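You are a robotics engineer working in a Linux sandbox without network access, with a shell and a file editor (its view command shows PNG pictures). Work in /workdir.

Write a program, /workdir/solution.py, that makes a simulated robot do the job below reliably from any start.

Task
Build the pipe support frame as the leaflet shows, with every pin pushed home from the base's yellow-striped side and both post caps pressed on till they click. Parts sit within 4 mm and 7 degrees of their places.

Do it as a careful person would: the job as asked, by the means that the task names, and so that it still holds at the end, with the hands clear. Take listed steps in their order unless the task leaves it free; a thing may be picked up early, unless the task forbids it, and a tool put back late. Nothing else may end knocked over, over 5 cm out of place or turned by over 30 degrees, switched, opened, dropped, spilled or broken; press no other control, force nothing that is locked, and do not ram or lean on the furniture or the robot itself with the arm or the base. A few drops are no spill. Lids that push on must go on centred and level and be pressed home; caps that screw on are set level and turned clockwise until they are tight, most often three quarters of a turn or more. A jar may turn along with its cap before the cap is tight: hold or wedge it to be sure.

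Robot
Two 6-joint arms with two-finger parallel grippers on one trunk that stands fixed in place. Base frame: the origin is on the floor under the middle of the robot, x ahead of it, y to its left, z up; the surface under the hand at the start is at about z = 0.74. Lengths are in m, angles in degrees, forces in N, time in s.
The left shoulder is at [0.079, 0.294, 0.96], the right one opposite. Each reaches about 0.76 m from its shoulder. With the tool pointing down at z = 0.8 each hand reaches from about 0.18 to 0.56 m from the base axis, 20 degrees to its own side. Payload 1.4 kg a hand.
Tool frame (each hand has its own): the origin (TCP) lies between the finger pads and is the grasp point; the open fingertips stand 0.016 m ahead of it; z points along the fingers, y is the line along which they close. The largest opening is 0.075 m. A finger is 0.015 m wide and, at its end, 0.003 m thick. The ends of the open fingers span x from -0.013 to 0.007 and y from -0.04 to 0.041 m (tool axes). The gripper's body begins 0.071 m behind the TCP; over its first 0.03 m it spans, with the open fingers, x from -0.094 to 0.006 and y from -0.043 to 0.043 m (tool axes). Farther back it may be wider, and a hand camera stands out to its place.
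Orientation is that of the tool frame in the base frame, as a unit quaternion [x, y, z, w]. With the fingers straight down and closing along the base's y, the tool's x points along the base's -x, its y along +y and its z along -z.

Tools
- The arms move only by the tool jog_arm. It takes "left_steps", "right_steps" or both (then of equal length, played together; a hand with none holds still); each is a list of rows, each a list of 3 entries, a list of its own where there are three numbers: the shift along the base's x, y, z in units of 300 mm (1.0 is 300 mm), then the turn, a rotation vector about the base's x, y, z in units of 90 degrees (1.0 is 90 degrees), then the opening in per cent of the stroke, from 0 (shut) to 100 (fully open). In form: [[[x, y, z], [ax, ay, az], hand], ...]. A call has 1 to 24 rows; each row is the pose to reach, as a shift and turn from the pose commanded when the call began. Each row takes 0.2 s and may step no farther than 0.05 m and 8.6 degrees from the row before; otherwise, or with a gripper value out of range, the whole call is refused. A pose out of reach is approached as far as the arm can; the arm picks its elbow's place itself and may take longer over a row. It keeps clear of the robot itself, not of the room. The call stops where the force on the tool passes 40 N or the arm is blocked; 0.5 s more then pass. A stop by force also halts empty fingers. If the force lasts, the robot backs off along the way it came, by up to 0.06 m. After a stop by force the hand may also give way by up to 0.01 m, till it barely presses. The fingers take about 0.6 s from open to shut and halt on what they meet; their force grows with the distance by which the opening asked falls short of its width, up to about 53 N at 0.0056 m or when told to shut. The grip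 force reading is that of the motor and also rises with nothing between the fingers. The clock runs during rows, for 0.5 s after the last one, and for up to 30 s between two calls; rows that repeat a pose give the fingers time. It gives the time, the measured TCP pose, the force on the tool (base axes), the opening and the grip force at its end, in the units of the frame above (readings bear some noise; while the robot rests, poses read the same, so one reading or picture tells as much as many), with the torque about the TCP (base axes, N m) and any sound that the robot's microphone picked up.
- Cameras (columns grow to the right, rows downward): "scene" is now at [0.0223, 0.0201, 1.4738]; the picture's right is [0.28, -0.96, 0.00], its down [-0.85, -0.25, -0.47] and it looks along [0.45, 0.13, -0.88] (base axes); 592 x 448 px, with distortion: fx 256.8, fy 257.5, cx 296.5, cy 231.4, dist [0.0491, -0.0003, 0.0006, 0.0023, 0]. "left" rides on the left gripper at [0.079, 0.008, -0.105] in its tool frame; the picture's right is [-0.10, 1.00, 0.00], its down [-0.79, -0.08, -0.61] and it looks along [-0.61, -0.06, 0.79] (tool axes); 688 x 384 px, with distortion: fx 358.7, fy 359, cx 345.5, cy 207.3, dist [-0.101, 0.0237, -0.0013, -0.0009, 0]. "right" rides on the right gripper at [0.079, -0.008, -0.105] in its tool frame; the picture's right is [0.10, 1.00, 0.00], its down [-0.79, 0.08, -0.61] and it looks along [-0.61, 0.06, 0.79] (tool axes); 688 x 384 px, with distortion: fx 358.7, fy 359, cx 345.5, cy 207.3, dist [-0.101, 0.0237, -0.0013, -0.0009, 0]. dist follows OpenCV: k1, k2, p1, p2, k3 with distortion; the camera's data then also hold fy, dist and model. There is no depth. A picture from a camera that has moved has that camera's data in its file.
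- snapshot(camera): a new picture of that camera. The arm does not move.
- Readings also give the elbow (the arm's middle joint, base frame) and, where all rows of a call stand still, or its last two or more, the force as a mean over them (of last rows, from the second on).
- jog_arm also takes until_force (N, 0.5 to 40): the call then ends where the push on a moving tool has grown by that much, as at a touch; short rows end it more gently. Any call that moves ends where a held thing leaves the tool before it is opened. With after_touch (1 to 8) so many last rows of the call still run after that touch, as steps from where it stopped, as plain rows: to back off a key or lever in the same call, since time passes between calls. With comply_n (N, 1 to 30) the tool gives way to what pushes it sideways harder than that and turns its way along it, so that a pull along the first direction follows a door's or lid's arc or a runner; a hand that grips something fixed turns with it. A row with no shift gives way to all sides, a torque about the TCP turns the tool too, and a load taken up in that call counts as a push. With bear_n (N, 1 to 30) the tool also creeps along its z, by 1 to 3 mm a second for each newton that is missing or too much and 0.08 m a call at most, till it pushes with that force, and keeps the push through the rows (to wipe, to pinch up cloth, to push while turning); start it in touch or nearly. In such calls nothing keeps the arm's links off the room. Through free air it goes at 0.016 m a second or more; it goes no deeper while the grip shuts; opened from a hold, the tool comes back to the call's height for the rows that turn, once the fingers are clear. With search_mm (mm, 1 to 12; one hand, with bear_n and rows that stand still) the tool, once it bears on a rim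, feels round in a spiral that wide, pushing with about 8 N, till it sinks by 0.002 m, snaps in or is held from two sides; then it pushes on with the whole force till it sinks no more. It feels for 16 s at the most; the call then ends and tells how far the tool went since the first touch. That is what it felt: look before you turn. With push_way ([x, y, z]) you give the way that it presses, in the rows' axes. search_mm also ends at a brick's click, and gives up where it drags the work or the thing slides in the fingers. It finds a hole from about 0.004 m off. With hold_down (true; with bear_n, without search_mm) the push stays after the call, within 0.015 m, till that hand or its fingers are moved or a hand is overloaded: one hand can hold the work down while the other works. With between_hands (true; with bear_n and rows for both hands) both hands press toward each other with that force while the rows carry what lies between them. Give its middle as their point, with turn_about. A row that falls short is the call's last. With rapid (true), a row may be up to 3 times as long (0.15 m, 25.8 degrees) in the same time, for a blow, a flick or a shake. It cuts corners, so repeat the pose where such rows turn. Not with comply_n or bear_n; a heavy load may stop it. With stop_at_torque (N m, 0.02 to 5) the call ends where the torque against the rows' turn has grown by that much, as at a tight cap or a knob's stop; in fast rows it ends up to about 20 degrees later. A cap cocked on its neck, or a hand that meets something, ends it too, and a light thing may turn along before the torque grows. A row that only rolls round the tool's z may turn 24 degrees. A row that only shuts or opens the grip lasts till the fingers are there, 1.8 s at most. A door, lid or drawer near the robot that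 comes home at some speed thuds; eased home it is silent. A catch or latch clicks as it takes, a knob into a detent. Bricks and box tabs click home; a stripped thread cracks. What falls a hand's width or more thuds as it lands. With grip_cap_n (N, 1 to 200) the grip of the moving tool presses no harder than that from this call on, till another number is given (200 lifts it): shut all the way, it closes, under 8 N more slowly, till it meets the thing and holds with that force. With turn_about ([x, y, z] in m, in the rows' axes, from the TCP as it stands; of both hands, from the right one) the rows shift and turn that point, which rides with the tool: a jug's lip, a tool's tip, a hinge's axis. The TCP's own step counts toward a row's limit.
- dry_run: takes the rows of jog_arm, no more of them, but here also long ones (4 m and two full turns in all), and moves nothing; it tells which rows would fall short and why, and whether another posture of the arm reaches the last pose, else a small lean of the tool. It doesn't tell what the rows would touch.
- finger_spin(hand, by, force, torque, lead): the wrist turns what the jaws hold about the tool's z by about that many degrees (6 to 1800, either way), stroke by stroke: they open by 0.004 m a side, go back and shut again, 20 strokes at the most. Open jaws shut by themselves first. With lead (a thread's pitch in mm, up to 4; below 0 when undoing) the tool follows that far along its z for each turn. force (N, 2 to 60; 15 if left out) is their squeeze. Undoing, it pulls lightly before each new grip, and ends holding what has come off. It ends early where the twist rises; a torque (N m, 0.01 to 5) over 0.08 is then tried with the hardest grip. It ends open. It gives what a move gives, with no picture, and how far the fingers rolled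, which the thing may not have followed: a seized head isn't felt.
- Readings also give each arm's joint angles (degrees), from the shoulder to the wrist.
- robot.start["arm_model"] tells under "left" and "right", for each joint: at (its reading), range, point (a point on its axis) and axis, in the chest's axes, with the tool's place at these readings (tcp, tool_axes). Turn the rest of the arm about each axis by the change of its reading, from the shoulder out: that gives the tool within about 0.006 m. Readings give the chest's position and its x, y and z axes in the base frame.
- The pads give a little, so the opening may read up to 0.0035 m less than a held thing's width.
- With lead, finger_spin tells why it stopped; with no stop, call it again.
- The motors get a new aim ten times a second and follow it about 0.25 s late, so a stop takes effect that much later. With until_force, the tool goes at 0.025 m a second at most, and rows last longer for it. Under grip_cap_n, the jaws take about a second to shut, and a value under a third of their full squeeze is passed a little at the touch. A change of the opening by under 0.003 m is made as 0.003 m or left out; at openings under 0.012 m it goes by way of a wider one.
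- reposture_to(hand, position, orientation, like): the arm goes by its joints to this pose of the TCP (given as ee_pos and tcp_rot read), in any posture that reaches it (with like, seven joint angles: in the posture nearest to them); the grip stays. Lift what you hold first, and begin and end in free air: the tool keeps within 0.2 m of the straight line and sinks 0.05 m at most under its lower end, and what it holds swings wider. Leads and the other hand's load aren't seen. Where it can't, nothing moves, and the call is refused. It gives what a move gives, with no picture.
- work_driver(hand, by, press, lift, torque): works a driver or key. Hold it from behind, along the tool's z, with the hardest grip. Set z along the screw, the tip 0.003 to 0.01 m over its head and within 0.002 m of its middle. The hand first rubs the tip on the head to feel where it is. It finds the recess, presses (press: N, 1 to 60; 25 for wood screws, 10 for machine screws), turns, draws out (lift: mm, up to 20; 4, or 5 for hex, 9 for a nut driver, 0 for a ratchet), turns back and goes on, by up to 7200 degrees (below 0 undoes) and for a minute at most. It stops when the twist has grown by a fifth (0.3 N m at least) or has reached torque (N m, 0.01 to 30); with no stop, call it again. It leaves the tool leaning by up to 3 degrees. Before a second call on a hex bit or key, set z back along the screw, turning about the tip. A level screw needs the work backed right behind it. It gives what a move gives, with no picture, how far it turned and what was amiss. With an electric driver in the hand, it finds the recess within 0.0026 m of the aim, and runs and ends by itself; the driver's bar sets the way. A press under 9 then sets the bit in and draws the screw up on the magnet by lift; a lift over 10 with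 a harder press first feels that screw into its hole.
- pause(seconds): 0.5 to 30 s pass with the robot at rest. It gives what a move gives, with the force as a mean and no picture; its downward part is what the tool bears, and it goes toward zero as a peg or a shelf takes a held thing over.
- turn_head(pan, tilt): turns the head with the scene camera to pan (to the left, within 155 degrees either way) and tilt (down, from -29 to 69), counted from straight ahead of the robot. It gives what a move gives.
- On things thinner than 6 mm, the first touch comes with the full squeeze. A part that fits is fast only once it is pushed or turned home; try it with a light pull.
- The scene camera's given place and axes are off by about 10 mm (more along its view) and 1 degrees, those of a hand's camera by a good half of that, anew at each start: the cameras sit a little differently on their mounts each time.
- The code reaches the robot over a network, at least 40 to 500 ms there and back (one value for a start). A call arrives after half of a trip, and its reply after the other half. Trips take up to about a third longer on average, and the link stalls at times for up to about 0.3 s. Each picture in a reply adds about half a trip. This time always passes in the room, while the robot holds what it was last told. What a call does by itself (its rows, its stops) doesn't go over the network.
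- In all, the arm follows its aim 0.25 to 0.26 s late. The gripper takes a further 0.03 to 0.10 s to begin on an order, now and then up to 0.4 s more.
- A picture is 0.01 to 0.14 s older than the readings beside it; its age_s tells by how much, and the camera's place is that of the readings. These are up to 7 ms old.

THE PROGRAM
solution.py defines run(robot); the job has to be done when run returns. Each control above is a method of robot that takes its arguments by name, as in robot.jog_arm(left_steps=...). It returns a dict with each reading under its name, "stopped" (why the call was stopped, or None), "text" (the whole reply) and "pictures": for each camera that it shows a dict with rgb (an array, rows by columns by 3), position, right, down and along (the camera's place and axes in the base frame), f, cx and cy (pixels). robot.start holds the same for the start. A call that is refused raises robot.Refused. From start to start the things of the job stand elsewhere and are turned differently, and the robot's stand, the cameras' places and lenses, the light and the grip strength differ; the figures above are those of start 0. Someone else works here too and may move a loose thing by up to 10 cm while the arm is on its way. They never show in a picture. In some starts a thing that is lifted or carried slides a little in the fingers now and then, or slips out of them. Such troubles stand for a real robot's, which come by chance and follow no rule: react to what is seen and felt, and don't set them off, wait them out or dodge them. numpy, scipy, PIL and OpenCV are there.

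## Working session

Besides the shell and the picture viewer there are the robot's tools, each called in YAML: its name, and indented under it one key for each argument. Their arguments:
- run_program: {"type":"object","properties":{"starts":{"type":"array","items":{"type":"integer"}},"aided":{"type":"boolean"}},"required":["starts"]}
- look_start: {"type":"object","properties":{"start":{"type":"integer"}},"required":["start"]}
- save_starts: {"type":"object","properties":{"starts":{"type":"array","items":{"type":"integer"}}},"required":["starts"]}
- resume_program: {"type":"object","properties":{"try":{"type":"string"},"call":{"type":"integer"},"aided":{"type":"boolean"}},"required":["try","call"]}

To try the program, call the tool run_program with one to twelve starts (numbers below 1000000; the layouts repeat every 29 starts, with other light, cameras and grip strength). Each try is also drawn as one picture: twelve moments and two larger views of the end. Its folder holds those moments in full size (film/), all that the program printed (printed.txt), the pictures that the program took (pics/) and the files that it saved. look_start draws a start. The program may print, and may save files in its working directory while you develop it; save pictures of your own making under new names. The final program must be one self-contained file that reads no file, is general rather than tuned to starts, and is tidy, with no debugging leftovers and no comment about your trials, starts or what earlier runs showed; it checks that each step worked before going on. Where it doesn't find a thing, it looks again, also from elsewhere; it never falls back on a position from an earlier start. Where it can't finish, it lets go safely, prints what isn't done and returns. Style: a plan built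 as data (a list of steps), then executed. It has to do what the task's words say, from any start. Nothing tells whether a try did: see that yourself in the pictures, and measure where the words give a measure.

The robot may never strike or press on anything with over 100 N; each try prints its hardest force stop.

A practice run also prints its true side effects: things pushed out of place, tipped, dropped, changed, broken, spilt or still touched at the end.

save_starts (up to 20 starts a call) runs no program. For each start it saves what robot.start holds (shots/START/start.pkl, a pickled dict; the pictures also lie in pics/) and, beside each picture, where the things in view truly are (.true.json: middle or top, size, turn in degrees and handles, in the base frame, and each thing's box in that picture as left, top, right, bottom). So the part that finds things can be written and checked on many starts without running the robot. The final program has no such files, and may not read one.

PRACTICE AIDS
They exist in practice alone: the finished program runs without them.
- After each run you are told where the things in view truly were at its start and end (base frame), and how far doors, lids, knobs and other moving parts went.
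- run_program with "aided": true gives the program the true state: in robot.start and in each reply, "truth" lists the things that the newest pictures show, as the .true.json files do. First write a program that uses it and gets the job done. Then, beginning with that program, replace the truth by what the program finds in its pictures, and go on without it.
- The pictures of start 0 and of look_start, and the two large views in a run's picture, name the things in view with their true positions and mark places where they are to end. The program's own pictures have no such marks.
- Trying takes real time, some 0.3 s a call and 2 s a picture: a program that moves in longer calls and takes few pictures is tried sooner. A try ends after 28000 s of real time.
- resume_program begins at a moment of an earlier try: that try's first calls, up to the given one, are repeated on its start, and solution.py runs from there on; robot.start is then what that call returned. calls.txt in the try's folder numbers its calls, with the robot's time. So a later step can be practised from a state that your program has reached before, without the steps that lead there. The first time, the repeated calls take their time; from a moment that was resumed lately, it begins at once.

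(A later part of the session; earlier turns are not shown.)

```bash
cd /workdir; wc -l src/*; ls tools; ls runs | tail -20
```

```text
   126 src/10_geom.py
   134 src/20_shape.py
   177 src/25_parts.py
   116 src/27_robot.py
   183 src/30_fit.py
    74 src/40_belief.py
    91 src/45_space.py
   288 src/50_arm.py
   251 src/55_bench.py
   182 src/60_grips.py
   223 src/62_find.py
   281 src/65_survey.py
   302 src/70_handle.py
   169 src/75_base.py
   379 src/78_build.py
    46 src/85_plan.py
  3022 total
aided.py
build.sh
cal1.py
cal2.py
cal3.py
crop.py
dev.py
dims.py
dims2.py
dims3.py
dims4.py
drop.py
dry.py
dv
ed.py
explib.py
fing.py
flip.py
jl.py
kin.py
lay.py
lg.py
lint.py
mc.py
mk.sh
mont.py
n
old_70_build.txt
py
res.py
rl.py
rp.py
scn.py
show.py
sim.py
stiff.py
sv.py
svlog.py
svonly.py
svrep.py
t1.py
t2.py
t3.py
t4.py
tail.py
top.py
039_start355
040_start355
041_start360
041_start361
041_start362
041_start363
041_start364
041_start365
041_start366
041_start367
041_start368
041_start369
041_start370
041_start371
042_start372
042_start373
042_start374
042_start375
042_start376
042_start377
```

```bash
cd /workdir; cat src/62_find.py src/65_survey.py
```

```text
# ---------------------------------------------------------------- finding things by their colours

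WOOD, GREY, RED, NEAR_RED, BLUE, AMBER, DARK, BRIGHT_LINE = range(8)
NOWHERE = np.zeros(3)
SLATE = np.array([-0.04, 0, 0.03])
WEARERS = {RED: ("pin", "post"), NEAR_RED: ("pin", "post"), BLUE: ("cradle",),
           BRIGHT_LINE: ("pin", "post", "bar", "holder", "leaflet")}


def ramp(values, low, high):
    return np.clip(2 * (values - low) / (high - low) - 1, -1, 1)


def lattice(x, y, z):
    return list(itertools.product(x, y, z))


def colour_cast(picture):
    """A camera's tint, as logs by channel, going by the open grey fingers or by the robot's slate stand."""
    if picture.arm:
        camera, points, tint = MOUNTS[picture.arm.name], lattice((-25, -15, -5), (-45, 45), range(-45, -15, 3)), 0
    else:
        camera, points, tint = picture.given, lattice(range(60, 140, 10), range(-150, 151, 15), [860]), SLATE
    logs = np.log(picture.sample(picture.project(apply(inverse(camera), np.array(points) * MM))[None])[0] + 8)
    return np.median(logs - logs[:, 1:2], axis=0) - tint


def colour_maps(picture, cast, blur):
    """How much each pixel is of each colour, from -1 to 1, going by the colour of the table top."""
    red, green, blue = np.moveaxis(np.log(picture.smooth + 8) - cast.astype(np.float32), 2, 0)
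    tan = (red - blue > 0.3) & (np.abs(red - green - 0.27) < 0.23) & (green > 3.9)
    if tan.mean() < 0.03:
        return np.zeros((8, *red.shape), np.float32)
    warm = (red - blue) / np.median((red - blue)[tan])
    pink, bright = red - green - warm * np.median((red - green)[tan]), green - np.median(green[tan])
    reds = ramp(cv2.GaussianBlur(pink, (0, 0), 0.6), 0.03, 0.12)
    small, large = (np.ones((2 * int(size * blur) + 1,) * 2) for size in (1, 7))
    maps = (np.minimum(ramp(warm, 0.4, 0.75), -reds),
            np.minimum(-ramp(warm, 0.35, 0.75), ramp(warm, -1.3, -0.6)),
            cv2.dilate(reds, small),
            cv2.dilate(reds, large),
            -ramp(warm, -1.1, -0.4),
            np.minimum(ramp(warm, 0.95, 1.35), -reds),
            -ramp(bright, -0.8, 0.2),
            ramp(cv2.dilate(cv2.morphologyEx(bright, cv2.MORPH_TOPHAT, large), small), 0.08, 0.3))
    return np.array([cv2.GaussianBlur(layer, (0, 0), blur / 2) for layer in maps])


class Marks:
    """Points of a thing (mm) at which a colour shows, or with a weight below 0, doesn't.

    A point counts where both of its normals face the camera, with a cosine of `slant` at least.
    """

    def __init__(self, colour, weight, points, first=NOWHERE, second=NOWHERE, slant=0.15):
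        self.colour, self.weight, self.points, self.slant = colour, weight, np.array(points, float) * MM, slant
        self.normals = [np.broadcast_to(normal, self.points.shape) for normal in (first, second)]


def halo(colour, weight, limits, margin, count=2):
    """Marks just outside a box's outline, from whichever side it is seen."""
    limits, rows = np.array(limits, float), []
    for a, b in itertools.permutations(range(3), 2):
        for up_a, up_b, share in itertools.product((0, 1), (0, 1), (np.arange(count) + 0.5) / count):
            first, second = np.eye(3)[a] * (2 * up_a - 1), np.eye(3)[b] * (2 * up_b - 1)
            point = limits @ [1 - share, share]
            point[[a, b]] = limits[a, up_a], limits[b, up_b]
            rows.append((point + margin * (first + second), first, -second))
    return Marks(colour, weight, *map(np.array, zip(*rows)))


def post_rings():
    rows = [(apply(turn, (POST_HALF, dy, z + dz)), turn[:3, 0]) for turn in turns_about(EZ, 4) for z in RINGED_HOLES
            for dy, dz in ((-6.5, 0), (6.5, 0), (0, -6.5), (0, 6.5))]
    return Marks(RED, 3, *map(np.array, zip(*rows)), slant=0.4)


def post_top(half):
    return lattice((-half, 0, half), (-half, 0, half), [POST_LENGTH])


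LETTERING = [Marks(BRIGHT_LINE, 0.7 * side, lattice(np.arange(-30, 31, 4), (-44 * side, -38 * side), [PLATE]))
             for side in (1, -1)]
# The turns that leave a thing looking much the same.
REVERSALS = {"base": spin(EZ, 180), "post": shift(z=sum(RINGED_HOLES) * MM) @ spin(EX, 180)}
MARKS = {
    "post": [Marks(NEAR_RED, 0.5, lattice([0], [0], RINGED_HOLES)),
             Marks(BRIGHT_LINE, 1, [point for point in post_top(14) if any(point[:2])], EZ, slant=0.8),
             Marks(DARK, 0.5, lattice((-4, 4), (-4, 4), [POST_LENGTH]), EZ, slant=0.8), post_rings(),
             Marks(RED, -1, lattice([0], [0], (15, 30, 100, 170, 180))),
             Marks(GREY, 1, post_top(13.5)),
             Marks(DARK, 0.5, lattice((-10, 10), (-10, 10), [3])),
             halo(WOOD, 0.5, square(0, POST_HALF, 0, POST_LENGTH), 6)],
    "leaflet": [Marks(GREY, 1, lattice([0], (-195, 0, 195), (12, 70))),
                Marks(GREY, 1.5, lattice([0], np.arange(-200, 201, 50), (8, 40, 140, 270))),
                Marks(WOOD, 1, lattice([-12], np.arange(-200, 201, 40), [-5])),
                Marks(WOOD, 1, lattice([0], (-225, 225), (10, 35, 60)))],
    "base": [Marks(GREY, 1, lattice((-125, 0, 125), (-42, 42), [PLATE])),
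             Marks(GREY, 1, lattice(np.linspace(-133, 133, 7), (-48, 0, 48), [PLATE])),
             halo(GREY, -2, ((-140, 140), (-55, 55), (0, PLATE)), 7, 4),
             Marks(DARK, 0.5, lattice((-POST_X, POST_X), (-8, 8), (30, 50))), *LETTERING],
    "bar": [Marks(GREY, 1, lattice((-70, -25, 25, 70), [0], [BAR_HEIGHT])),
            Marks(GREY, 1, lattice((-65, -35, -15, 15, 35, 65), (-9, 9), [BAR_HEIGHT])),
            Marks(GREY, 1, lattice((-118, -100, -82, 82, 100, 118), (-18, 18), [BAR_HEIGHT])
                  + lattice((-118, 118), [0], [BAR_HEIGHT])),
            halo(GREY, -2, ((-120, 120), (-17, 17), (0, BAR_HEIGHT)), 7, 4),
            Marks(DARK, 0.5, lattice((-POST_X, POST_X), (-5, 5), [22]))],
    "rack": [Marks(RED, 3, lattice((-35, -25), (-52, 0, 52), [23])),
             Marks(RED, -1, lattice([-30], (-78, -26, 26, 78), [23])),
             Marks(GREY, 2, lattice((-10, 5, 30), (-52, 0, 52), [23])),
             Marks(WOOD, 1, lattice((0, 30), (-26, 26), [5]))],
    "holder": [Marks(AMBER, 2, lattice((-9, 9), (-9, 9), (15, 33))),
               Marks(DARK, 2, lattice((-9, 9), (-9, 9), (15, 33))),
               halo(DARK, -2, square(0, 21, 5, 36), 6), Marks(BRIGHT_LINE, 1, lattice((-28, 28), (-28, 28), [5.5]))],
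    "cradle": [Marks(BLUE, 2, lattice((-15, 15), (-13, 13), (14, 22))),
               halo(BLUE, -1, ((-22, 22), (-19.5, 19.5), (0, 30)), 4)],
    "cap": [Marks(GREY, 2, lattice((-13, 13), (-13, 13), (12, 20))),
            halo(GREY, -2, square(0, 18, CAP_PLUG - 3, CAP_HEIGHT), 5),
            Marks(DARK, 1, lattice((-13, 13), (-13, 13), (10, 16)))],
    "pin": [Marks(RED, 2, lattice((-37, -23), (-3, 3), [0])),
            halo(RED, -1, ((-PIN_TIP, PIN_HEAD), (-8, 8), (-8, 8)), 6),
            Marks(GREY, 2, lattice(np.arange(-12, 37, 6), [0], [0])),
            Marks(BRIGHT_LINE, 1, lattice(np.arange(-12, 37, 6), [0], [0]))],
}


class Sighting:
    """A picture as colours, with what is known to stand at each pixel and how far off."""

    def __init__(self, bench, picture, cast):
        self.bench, self.picture = bench, picture
        width, height = picture.size
        self.rays = picture.rays(np.mgrid[:height, :width][::-1].reshape(2, -1).T).reshape(height, width, 3)
        self.camera = self.depths = self.owners = None
        self.redraw()
        blur = max(0.7, 1.5 * MM * picture.focal[0] / (self.camera[2, 3] - TABLE + 0.05))
        self.maps, self.glare = colour_maps(picture, cast, blur), (1 + ramp(picture.smooth[..., 1], 232, 250)) / 2

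    def redraw(self):
        bench, arm = self.bench, self.picture.arm
        self.camera = bench.eye(self.picture).mean
        self.depths, self.owners = np.full(self.rays.shape[:2], np.inf), np.full(self.rays.shape[:2], -1)
        screens = bench.screens(arm) + ([(arm.tool, hand_solids(round(arm.width)), MM)] if arm else [])
        for owner, (place, solids, margin) in enumerate(screens):
            local = inverse(place) @ self.camera
            for solid in solids if solids is not SHAPES["rack"].solids else ():
                corners = apply(inverse(local), solid.corners)
                pixels = self.picture.project(corners)
                low, high = np.maximum([pixels.min(axis=0) - 12, pixels.max(axis=0) + 12], 0).astype(int)
                window = np.s_[low[1]:high[1], low[0]:high[0]] if corners[:, 2].min() > 0.02 else np.s_[:, :]
                rays = self.rays[window]
                if rays.size and corners[:, 2].max() > 0:
                    depths = 2 * solid.entry(local[:3, 3], apply(local, 2 * rays.reshape(-1, 3)), margin + 2 * MM)
                    depths = depths.reshape(rays.shape[:2])
                    self.owners[window][depths < self.depths[window]] = owner
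                    self.depths[window] = np.minimum(self.depths[window], depths)

    def read(self, thing, marks, turn, spots):
        """For a thing turned so, at each spot: how some marks agree, the share that shows, and whether any could."""
        eye = (self.camera[:3, 3] - spots - turn[:3, 3]) @ turn[:3, :3]
        facing = np.all([unit(eye) @ normal.T >= marks.slant * normal.any(axis=1) for normal in marks.normals], axis=0)
        points = apply(inverse(self.camera) @ turn, marks.points) + (spots @ self.camera[:3, :3])[:, None]
        pixels = np.rint(self.picture.project(points)).astype(int)
        inside = np.clip(pixels, 0, self.picture.size - 1)
        at = inside[..., 1], inside[..., 0]
        free = self.depths[at] > (points[..., 2] if marks.colour in WEARERS else 9)
        wearers = [i for i, other in enumerate(self.bench.things) if other.kind in WEARERS.get(marks.colour, ())]
        free &= ~np.isin(self.owners[at], wearers)
        if thing in self.bench.things:
            free |= self.owners[at] == self.bench.things.index(thing)
        shows = facing & free & (inside == pixels).all(axis=2) & (points[..., 2] > 0.02)
        agreement = self.maps[marks.colour][at] * np.sign(marks.weight)
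        if marks.colour in (WOOD, GREY):
            agreement += self.glare[at] * np.maximum(0.4 - agreement, 0)
        shares = shows / np.maximum(facing.sum(axis=1, keepdims=True), 1)
        return (agreement * shares).sum(axis=1) * abs(marks.weight), shares.sum(axis=1), facing.any(axis=1)

    def rate(self, thing, place):
        """How well the colours that show agree with a thing at place (-1 to 1), and the share of it that shows."""
        scores, shares, live = np.hstack([self.read(thing, marks, place, NOWHERE[None]) for marks in MARKS[thing.kind]])
        weights = live * np.abs([marks.weight for marks in MARKS[thing.kind]])
        return scores.sum() / max(shares @ weights, 1e-6), min(shares[0], shares @ weights / weights.sum())

    def lead(self, thing, place):
        """By how much (-2 to 2) the colours favour a thing at place over the same thing reversed."""
        if thing.kind == "base":
            return sum(self.read(thing, marks, place, NOWHERE[None])[0][0] for marks in LETTERING) / 0.7
        local = inverse(self.camera) @ place
        local = settle(self.picture, DRILLING, local, local, spread(20, (10, 10, 2))).place
        return self.footing(local) - self.footing(local @ REVERSALS["post"])

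    def footing(self, local):
        """How plainly (-1 to 1) a post's metal goes on past its first hole as it does at the foot: 24 mm, not 20."""
        face = min((local @ turn for turn in turns_about(EZ, 4)), key=lambda face: face[:3, 0] @ face[:3, 3])
        heights = POST_HOLES[0] - np.array((16, 22, 27))
        points = apply(face, np.array(lattice([POST_HALF], (-8, -4, 0, 4, 8), heights)) * MM)
        shows = self.picture.shows(points).reshape(-1, 3).all(axis=1)
        pixels = self.picture.project(points).reshape(-1, 3, 2)
        metal, between, beyond = np.swapaxes(np.log(self.picture.sample(pixels) + 8), 0, 1)
        plain = np.minimum(np.linalg.norm(pixels[:, 0] - pixels[:, 2], axis=1) / 8, 1) ** 2
        step = beyond - metal
        likeness = ((beyond + metal - 2 * between) * step).sum(axis=1) / ((step ** 2).sum(axis=1) + 0.1)
        return np.mean(shows * plain * np.clip(likeness, -1, 1))

    def likely_places(self, thing, lie, spots):
        """Unlike places whose colours suit a thing, the best first, among a lie's turns at some spots."""
        found, every = [], MARKS[thing.kind]
        seen = self.picture.project(apply(inverse(self.camera), spots))
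        spots = spots[((seen > -30) & (seen < self.picture.size + 30)).all(axis=1)]
        for turn in lie.turns():
            keys = [self.read(thing, every[key], turn, spots)[0] / every[key].weight for key in lie.keys]
            live = spots[np.max(keys, axis=0) > 0.2]
            scores = sum(self.read(thing, marks, turn, live)[0] for marks in every)
            found += [(scores[i], turn, live[i]) for i in np.argsort(-scores)[:40]]
        places, total = [], sum(abs(marks.weight) for marks in every)
        for score, turn, spot in sorted(found, key=lambda entry: -entry[0])[:1500]:
            place = pose(spot) @ turn
            unlike = (np.abs(apply(place - other, thing.shape.skin)).max() > 0.012 for other in places)
            if score > 0.15 * total and all(unlike):
                places.append(place)
                yield place


# ---------------------------------------------------------------- knowing where everything is

COUNTS = {"rack": 2, "post": 2, "leaflet": 1, "base": 1, "bar": 2, "holder": 2, "cradle": 2, "cap": 2, "pin": 6}
ORDER = "rack", "pin", "leaflet", "base", "bar", "post", "holder", "cradle", "cap", "pin"
LANDMARKS = "base", "rack", "bar"
HEAD_VIEWS = (0, 58), (12, 62), (-12, 55)
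GRID = 4 * MM
CLOSE = 0.48
JOB_MARGIN = 0.23


@dataclass
class Lie:
    """Some ways in which a kind of thing may lie."""
    rests: list
    yaws: range
    support: float      # the share of its edges that has to show
    stride: int = 1     # how coarsely to look
    tip: float = 0.05   # how far it may tip, in degrees
    two_ways: bool = False
    keys: tuple = (0,)  # the marks of which one has to show
    tries: int = 6      # how many places are fitted

    def turns(self):
        return [spin(EZ, yaw) @ rest for rest in self.rests for yaw in self.yaws]

    def doubt(self, mm):
        return spread((mm, mm, 0.3 + self.tip), (self.tip, self.tip, self.yaws.step))


@dataclass
class Find:
    worth: float
    lie: Lie
    place: np.ndarray
    found: Fit
    sure: bool


def leaning_post(degrees):
    height = POST_LENGTH / 2 * abs(np.sin(degrees * DEG)) + POST_HALF * np.cos(degrees * DEG)
    return shift(z=height * MM) @ spin(EY, 90 - degrees) @ shift(z=-POST_LENGTH / 2 * MM)


def leaning_pin(degrees):
    return shift(z=(PIN_TIP * abs(np.sin(degrees * DEG)) + (2 if degrees > 0 else 8)) * MM) @ spin(EY, degrees)


LIES = {
    "rack": [Lie([np.eye(4)], range(-3, 4, 3), 0.4)],
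    "post": [Lie(RESTS["post"][:1], range(0, 90, 13), 0.5, keys=(0, 1, 2)),
             Lie([leaning_post(degrees) for degrees in (0, -15, 15, -30, 30, 45)], range(0, 360, 8), 0.58,
                 tip=8, two_ways=True)],
    "leaflet": [Lie([spin(EY, LEAFLET_LEAN)], range(-24, 25, 3), 0.5, stride=2, tip=0.5)],
    "base": [Lie([np.eye(4)], range(0, 360, 5), 0.55, stride=2, two_ways=True)],
    "bar": [Lie(RESTS["bar"][:1], range(0, 180, 4), 0.62), Lie(RESTS["bar"][1:], range(0, 180, 4), 0.66)],
    "holder": [Lie([np.eye(4)], range(-3, 4, 3), 0.4)],
    "cradle": [Lie(RESTS["cradle"][:1], range(0, 180, 15), 0.55),
               *(Lie([rest], range(0, 360, 15), 0.6, tries=18) for rest in RESTS["cradle"][1:])],
    "cap": [Lie(RESTS["cap"][:1], range(0, 90, 15), 0.65), Lie(RESTS["cap"][1:2], range(0, 90, 15), 0.65),
            Lie(RESTS["cap"][2:], range(0, 360, 15), 0.75, tip=5)],
    "pin": [Lie([RESTS["pin"][0], *map(leaning_pin, (-15, -30, 20))], range(0, 360, 10), 0.55, tip=6)],
}
IN_RACK = Lie([np.eye(4)], range(0, 1, 3), 0.5, tip=1)


class Surveyor:
    def __init__(self, bench):
        self.bench, self.belief = bench, bench.belief
        self.head_views, self.vacated = itertools.cycle(HEAD_VIEWS), []
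        self.casts = {picture.arm: colour_cast(picture) for picture in bench.lenses.values()}
        self.grid = np.array([[(x, y, TABLE) for y in np.arange(-0.8, 0.8, GRID)] for x in np.arange(0.12, 0.85, GRID)])

    def sight(self, picture):
        return Sighting(self.bench, picture, self.casts[picture.arm])

    def map_table(self, sighting):
        """Takes the table top to be the least rectangle round its wood."""
        wood = sighting.read(None, Marks(WOOD, 1, [NOWHERE]), np.eye(4), self.grid.reshape(-1, 3))[0] > 0.3
        wood = cv2.morphologyEx(wood.reshape(self.grid.shape[:2]).astype(np.uint8), cv2.MORPH_OPEN, np.ones((5, 5)))
        count, labels = cv2.connectedComponents(wood)
        if count < 2:
            raise Setback("the table isn't to be seen")
        top = self.grid[labels == 1 + np.bincount(labels.flat)[1:].argmax(), :2]
        self.bench.table_edges = ConvexHull(cv2.boxPoints(cv2.minAreaRect(top.astype(np.float32)))).equations

    def fence_off(self):
        """Keeps the hands off the other job, which lies beyond the left rack."""
        end = max(self.bench.place(rack)[1, 3] for rack in self.bench.of_kind("rack")) + JOB_MARGIN
        self.bench.table_edges = np.vstack([self.bench.table_edges, (0, 1, 0.04 - end)])
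        self.bench.keep_out = [(np.eye(4), np.array([((0, 1), (end, 1), (TABLE, TABLE + 0.06)),
                                                     ((0.35, 1), (end + 0.15, 1), (TABLE, TABLE + 0.3))]))]

    def candidates(self, sighting, thing):
        """For each way in which the thing may lie, the likeliest first: that way, and places that its colours suit."""
        if thing.kind == "pin":
            seats = [self.bench.place(rack) @ seat for rack in self.bench.of_kind("rack") for seat in RACK_SEATS]
            yield IN_RACK, [seat for seat in seats if np.prod(sighting.rate(thing, seat)) > 0.1]
            if len(self.bench.of_kind("post")) < COUNTS["post"]:
                return
        kinds = "base", "bar", "holder", thing.kind, {"holder": "rack", "post": "pin"}.get(thing.kind)
        others = [other for other in self.bench.things if other is not thing and other.kind in kinds]
        obstacles = Obstacles([(shift(z=-2.5 * MM) @ place, bulk) for place, bulk in self.bench.bodies(others)])
        core = 0.85 * thing.shape.skin
        for lie in LIES[thing.kind]:
            spots = self.grid[::lie.stride, ::lie.stride].reshape(-1, 3)
            places = sighting.likely_places(thing, lie, spots[self.bench.table_room(spots) > -0.03])
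            apart = (place for place in places if obstacles.room([(place[None], core, 0)])[0] > -2 * MM)
            turns = (np.eye(4), REVERSALS[thing.kind]) if lie.two_ways else (np.eye(4),)
            yield lie, (place @ turn for place in itertools.islice(apart, lie.tries) for turn in turns)

    def appraise(self, sighting, thing, lie, place):
        """Fits a thing near a place that its colours suit; gives None if the picture doesn't bear it out."""
        bench, picture, camera = self.bench, sighting.picture, sighting.camera
        sight = place[:3, 3] - camera[:3, 3]
        cov = lie.doubt(3 * lie.stride) + block_diag(np.outer(sight, sight) / 80 ** 2, spread(0, (0.7, 0.7, 0))[3:, 3:])
        bench.screen_off(picture, camera, bench.screens(picture.arm, [thing]), place, thing.shape, 20)
        shape = FULL_RACK if thing.kind == "rack" else thing.shape
        found = fit(picture, shape, inverse(camera) @ place, in_axes(place, cov))
        score, share = sighting.rate(thing, camera @ found.place)
        close = bool(picture.arm) and np.linalg.norm(sight) < CLOSE
        needed = lie.support * (1 if picture.arm else 0 if lie is IN_RACK else 0.9)
        if share > 0.4 and score > 0.3 and found.support >= needed and found.points > 40:
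            lead = sighting.lead(thing, camera @ found.place) if lie.two_ways else 0
            sure = close and share > 0.6 and (lead > 0.3 or not lie.two_ways)
            return Find(found.worth + 0.5 * score + 0.3 * share + 0.2 * min(lead, 0), lie, place, found, sure)

    def search(self, sighting, thing):
        """Puts a thing where a picture shows it best; gives whether it does show it."""
        best, known = None, thing in self.bench.things and thing.kind != "leaflet"
        for lie, places in self.candidates(sighting, thing):
            finds = [find for place in places if (find := self.appraise(sighting, thing, lie, place))
                     and (find.sure or not known or gap(place, self.bench.place(thing))[0] < 0.015)]
            find = max(finds, key=lambda find: find.worth, default=None)
            if find and (not best or find.worth > best.worth + (0.12 if find.sure else 0.25)):
                best = find
            if best and (best.worth > (1.55 if best.sure else 1.3) or lie is IN_RACK):
                break
        if best and (best.sure or not known):
            self.bench.put(thing, None, best.place, in_axes(best.place, best.lie.doubt(30)))
            guess = self.bench.eye(sighting.picture).inverse() @ self.bench.guess(thing)
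            self.belief.learn(guess, best.found, FIT_FLOOR if best.sure else spread(2, 1.5))
            thing.credit = int(best.sure or thing.kind in ("rack", "leaflet"))
            sighting.redraw()
        return bool(best)

    def review(self, sighting, thing):
        """Checks a thing against a picture. One that isn't sure is found afresh from close by, or given up."""
        place = self.bench.place(thing)
        score, share = sighting.rate(thing, place)
        close = sighting.picture.arm and np.linalg.norm((sighting.camera - place)[:3, 3]) < CLOSE
        if share > 0.7 and score < 0.1 and (close or not sighting.picture.arm):
            thing.credit = min(thing.credit, 0) - 1
        if share > 0.7 and thing.credit < 1 and (close or thing.kind == "leaflet") and not self.search(sighting, thing):
            thing.credit -= 1
            if thing.credit < -2:
                self.vacated.append(place[:3, 3])
                self.bench.lose(thing)
                sighting.redraw()

    def scan(self, sighting, kinds=ORDER):
        """Checks the things of some kinds against a picture, and looks in it for those that are missing."""
        for kind in kinds:
            for thing in self.bench.of_kind(kind):
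                if thing.parent is None and (kind not in ("rack", "holder") or thing.credit < 1):
                    self.review(sighting, thing)
            while sum(thing.credit >= 0 for thing in self.bench.of_kind(kind)) < COUNTS[kind]:
                if not self.search(sighting, Thing(kind)):
                    break
            if sum(thing.credit > 0 for thing in self.bench.of_kind(kind)) >= COUNTS[kind]:
                for thing in self.bench.of_kind(kind):
                    if thing.credit < 1:
                        self.bench.lose(thing)
                        sighting.redraw()

    def unknown(self):
        """The layer over the table in which things may stand unseen, and distances to look from."""
        posts = self.bench.of_kind("post")
        tall = sum(post.credit > 0 or self.bench.place(post)[2, 2] > 0.9 for post in posts) < COUNTS["post"]
        layer = np.array([((0.17, 1), (-1, 1), (TABLE, TABLE + (POST_LENGTH * MM if tall else 0.04)))])
        return [(np.eye(4), layer)], np.array((0.36, 0.43) if tall else (0.27, 0.33))

    def overview(self):
        pan, tilt = next(self.head_views)
        self.bench.robot.turn_head(pan=pan, tilt=tilt)
        return self.sight(self.bench.snap())

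    def first_look(self):
        """Takes both hands up and aside, and finds what the scene camera can."""
        for arm in self.bench.arms:
            if not arm.parked:
                arm.glide(shift(z=max(0, 0.99 - arm.tool[2, 3])) @ arm.tool)
                arm.swing(arm.solve(arm.parking))
        sighting = self.overview()
        self.map_table(sighting)
        self.scan(sighting, ["rack"])
        if self.bench.of_kind("rack"):
            self.fence_off()
        self.scan(sighting)
        for kind in ("rack", "base", "leaflet"):
            if len(self.bench.of_kind(kind)) < COUNTS[kind]:
                raise Setback(f"a {kind} isn't to be seen")

    def calibrate(self):
        """Lets each hand's camera look at the bench from unlike postures, which shows the flaws of its arm."""
        bench = self.bench
        base = bench.of_kind("base")[0]
        for arm in bench.arms:
            bench.other(arm).park()
            rack = max(bench.of_kind("rack"), key=lambda thing: arm.side * bench.place(thing)[1, 3])
            visited, pictures, seen = [], [], 0
            for target in (base, base, rack, base, rack, base):
                layer, distances = self.unknown()
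                tools = bench.viewpoints(arm, bench.place(target)[:3, 3], distances + 0.04, layer)
                joints = arm.solve(tools)
                if visited:
                    novelty = np.linalg.norm(joints[:, None] - visited, axis=2).min(axis=1)
                else:
                    novelty = -np.linalg.norm(joints - arm.joints, axis=1)
                if len(tools):
                    arm.travel(tools[novelty.argmax()], layer)
                visited.append(arm.joints)
                pictures.append(bench.snap(arm))
                if bench.measure(pictures[-1], target):
                    seen += 1
                    for thing in bench.things:
                        if thing is not target and thing.kind in LANDMARKS:
                            bench.measure(pictures[-1], thing)
            bench.measure_hand(arm, pictures)
            if seen < 3:
                raise Setback(f"the {arm.name} hand's camera doesn't find the base")
        bench.caution = 1

    def peer_at(self, shape, place):
        """Scans a hand's picture from where as much as can be of a shape at place would show."""
        bench, point = self.bench, apply(place, shape.skin.mean(axis=0))
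        there = [thing for thing in bench.things if thing.shape is shape and gap(bench.place(thing), place)[0] < MM]
        views, (layer, distances) = [], self.unknown()
        for arm in bench.arms:
            picture, screens = bench.lenses[arm.name], bench.screens(arm, there)
            tools = bench.viewpoints(arm, point, distances, layer) if arm.side * point[1] > -0.1 else []
            for tool in tools:
                camera = tool @ self.belief.means[arm, "camera"]
                bench.screen_off(picture, camera, screens, place, shape)
                share = Outline(picture, shape, inverse(camera) @ place).share
                views.append((share - 0.3 * gap(tool, arm.tool)[0] + 0.15 * bench.rng.random(), arm, tool))
        if views:
            _, arm, tool = max(views, key=lambda view: view[0])
            bench.other(arm).park()
            arm.reopen(STROKE)
            arm.travel(tool, layer)
            picture = bench.snap(arm)
            for thing in bench.things:
                if thing.credit > 0 and thing.kind != "leaflet":
                    bench.measure(picture, thing)
            self.scan(self.sight(picture), [kind for kind in ORDER if kind != "leaflet"])

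    def look_closer(self):
        """Looks at each thing that isn't sure from close by, and then all over the table while a part is missing."""
        bench = self.bench
        sweep = self.grid[33::45, ::55].reshape(-1, 3)
        sweep = sorted(sweep[bench.table_room(sweep) > -0.03], key=lambda point: point[1])
        tries = Counter()
        for _ in range(40):
            unsure = [thing for thing in bench.things if thing.credit < 1 and tries[thing] < 4]
            if unsure:
                hand = min(bench.arms, key=lambda arm: arm.parked).tool
                thing = min(unsure, key=lambda thing: gap(bench.place(thing), hand)[0])
                tries[thing] += 1
                self.peer_at(thing.shape, bench.place(thing))
            elif sweep and any(len(bench.of_kind(kind)) < COUNTS[kind] for kind in (*GRIPS, "holder")):
                self.peer_at(SHAPES["cap"], pose((self.vacated or sweep).pop()))
            else:
                break
        self.vacated = []

    def look_round(self):
        self.scan(self.overview())
        self.look_closer()
```

```bash
cd /workdir; ls runs/042_start372 runs/042_start372/pics | head -40; cat tools/sv.py; cat tools/rl.py; cat runs/042_start372/printed.txt | head -20
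```

```text
runs/042_start372:
calls.txt
film
film.png
log.pkl
notes.txt
pics
printed.txt
solution.py
state_10.pkl
state_12.pkl
state_14.pkl
state_16.pkl
state_18.pkl
state_20.pkl
state_6.pkl
state_8.pkl

runs/042_start372/pics:
000_left.json
000_left.png
000_right.json
000_right.png
000_scene.json
000_scene.png
008_scene.json
008_scene.png
011_scene.json
011_scene.png
014_scene.json
014_scene.png
017_scene.json
017_scene.png
020_scene.json
020_scene.png
023_scene.json
023_scene.png
026_scene.json
026_scene.png
029_scene.json
# offline test of the scene survey on logged runs: sv.py RUN [verbose kinds]
from rl import *
import time
KIND={'frame base':'base','frame post':'post','frame crossbar':'bar','frame pin':'pin','pipe cradle':'cradle','post cap':'cap'}
MID={'pin':0,'base':.0285,'post':.095,'bar':.015,'cradle':.015,'cap':.0115}
class Fake:
    def __init__(s,r): s.start=r; s.r=r
    def turn_head(s,**k): pass
    def snapshot(s,camera): return s.r
def report(bench,T):
    out=[]; T=[t for t in T if t['name'] in KIND]; used=set()
    D=[min((t['centre']-apply(bench.place(th),EZ*MID[th.kind]) for t in T if KIND[t['name']]==th.kind),key=np.linalg.norm,default=np.zeros(3)) for th in bench.things if th.kind in MID]; off=np.median(D,axis=0)
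    for th in bench.things:
        if th.kind in MID:
            P=bench.place(th); c=apply(P,EZ*MID[th.kind])+off; C=[(np.linalg.norm(t['centre']-c),i) for i,t in enumerate(T) if KIND[t['name']]==th.kind]
            d,i=min(C,default=(9,0))
            if d>.03: out.append(f'FALSE {th.kind} {c.round(2).tolist()}'); continue
            used.add(i); per={'base':360,'post':90,'bar':180,'cradle':180,'cap':90,'pin':360}[th.kind]
            dy=wrap(heading(P)-90*(th.kind=='pin')-T[i]['yaw'],per); tilt=np.degrees(np.arccos(P[2,0 if th.kind=='pin' else 2].clip(-1,1)))
            if d>.012 or abs(dy)>6 or abs(tilt-T[i]['tilt'])>6: out.append(f'{th.kind} d{d/MM:.0f} y{dy:.0f} t{tilt:.0f}/{T[i]["tilt"]}')
    out+=[f'MISS {KIND[t["name"]]} {np.round(t["centre"],2).tolist()}' for i,t in enumerate(T) if i not in used]
    out+=[f'{k}:{len(bench.of_kind(k))}' for k in('rack','holder','leaflet') if len(bench.of_kind(k))!=COUNTS[k]]
    R=[bench.place(t)[:2,3] for t in bench.of_kind('rack')]
    for h in bench.of_kind('holder'):
        p=bench.place(h)[:2,3]
        if min(np.linalg.norm(np.abs(p-r)-[.13,.066]) for r in R)>.012: out.append(f'FALSE holder {p.round(2).tolist()}')
    return out
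def scene(run,verbose=(),k=-1):
    L=load(run); S=[r for n,kw,r in L['calls'][:30] if n=='snapshot' and kw['camera']=='scene']; r=S[k]
    F=Fake(r); i=[c[2] is r for c in L['calls']].index(True); F.start=[c[2] for c in L['calls'][:i] if 'left_ee_pos' in c[2]][-1]; bench=Bench(F); sv=Surveyor(bench)
    for a in bench.arms: a.parking=a.tool
    sv.note=lambda th,lie,place,f,score,share: th.kind in verbose and print('  ',th.kind,place[:3,3].round(3).tolist(),round(heading(place)),round(np.degrees(np.arccos(place[2,2]))),f'n{f.points} sup {f.support:.2f} sur {f.surprise:.1f} col {score:.2f} share {share:.2f}')
    t0=time.time()
    try: sv.first_look()
    except Setback as e: print(e)
    print(run,f'{time.time()-t0:.0f}s',report(bench,r['truth']))
    p=bench.lenses['scene']; p.blockers=[]; eye=bench.eye(p).mean
    return bench,draw(p,[(t.shape,inverse(eye)@bench.place(t)) for t in bench.things],scale=3,flip=False,pad=8)
if __name__=='__main__':
    for run in sys.argv[1].split(','):
        bench,im=scene(run,sys.argv[2:])
    cv2.imwrite('/workdir/view/a.png',im)
import sys,pickle,glob,numpy as np
sys.path.insert(0,'/workdir/tools')
from dev import *
np.set_printoptions(precision=1,suppress=True,linewidth=200)
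def load(run):
    d=glob.glob(f'/workdir/runs/{int(run):03d}_*')[0] if '_' not in str(run) else '/workdir/runs/'+run
    return pickle.load(open(d+'/log.pkl','rb'))
def rd(r,n): return pose(r[n+'_ee_pos'],Rotation.from_quat(r[n+'_tcp_rot']).as_matrix())
import dev
class _U(pickle.Unpickler):
    def persistent_load(s,i):
        if i.startswith('S:'): return SHAPES[i[2:]]
        if i.startswith('C:'): return getattr(dev,i[2:])
        return (lambda p:np.ones(p.shape[:-1],bool)) if i=='lambda' else None
def state(run,n): return _U(open(f'/workdir/runs/{run}/state_{n}.pkl','rb')).load()
def plan_view(bench,extra=(),pts=(),name='a'):
    S=900; im=np.full((int(.85*S),int(1.5*S),3),255,np.uint8); px=lambda p:np.c_[(.75-p[:,1])*S,(.9-p[:,0])*S].astype(np.int32)
    def dr(bodies,col,t=1):
        for P,bulk in bodies:
            for b in bulk: cv2.polylines(im,[cv2.convexHull(px(apply(P,list(itertools.product(*b)))))],True,col,t)
    dr(extra,(200,200,255)); dr([(np.eye(4),ROOM[:1])]+bench.keep_out,(150,150,150)); dr(bench.bodies(bench.things),(0,0,0),2)
    for p in pts: cv2.circle(im,tuple(px(np.array([p]))[0].tolist()),3,(0,160,0),-1)
    cv2.imwrite(f'/workdir/view/{name}.png',cv2.resize(im,None,fx=.7,fy=.7,interpolation=cv2.INTER_AREA))
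def fresh(b):
    for a in b.bench.arms: a.parking=shift(0.16,0.5*a.side,1.0)@tool_turn(60*a.side,10)
    return b
[6] find the parts: a rack isn't to be seen
[20] Not done: find the parts; calibrate the arms; look at each part from c
cpu 83 calls 20
```

View /workdir/runs/042_start372/pics/008_scene.png

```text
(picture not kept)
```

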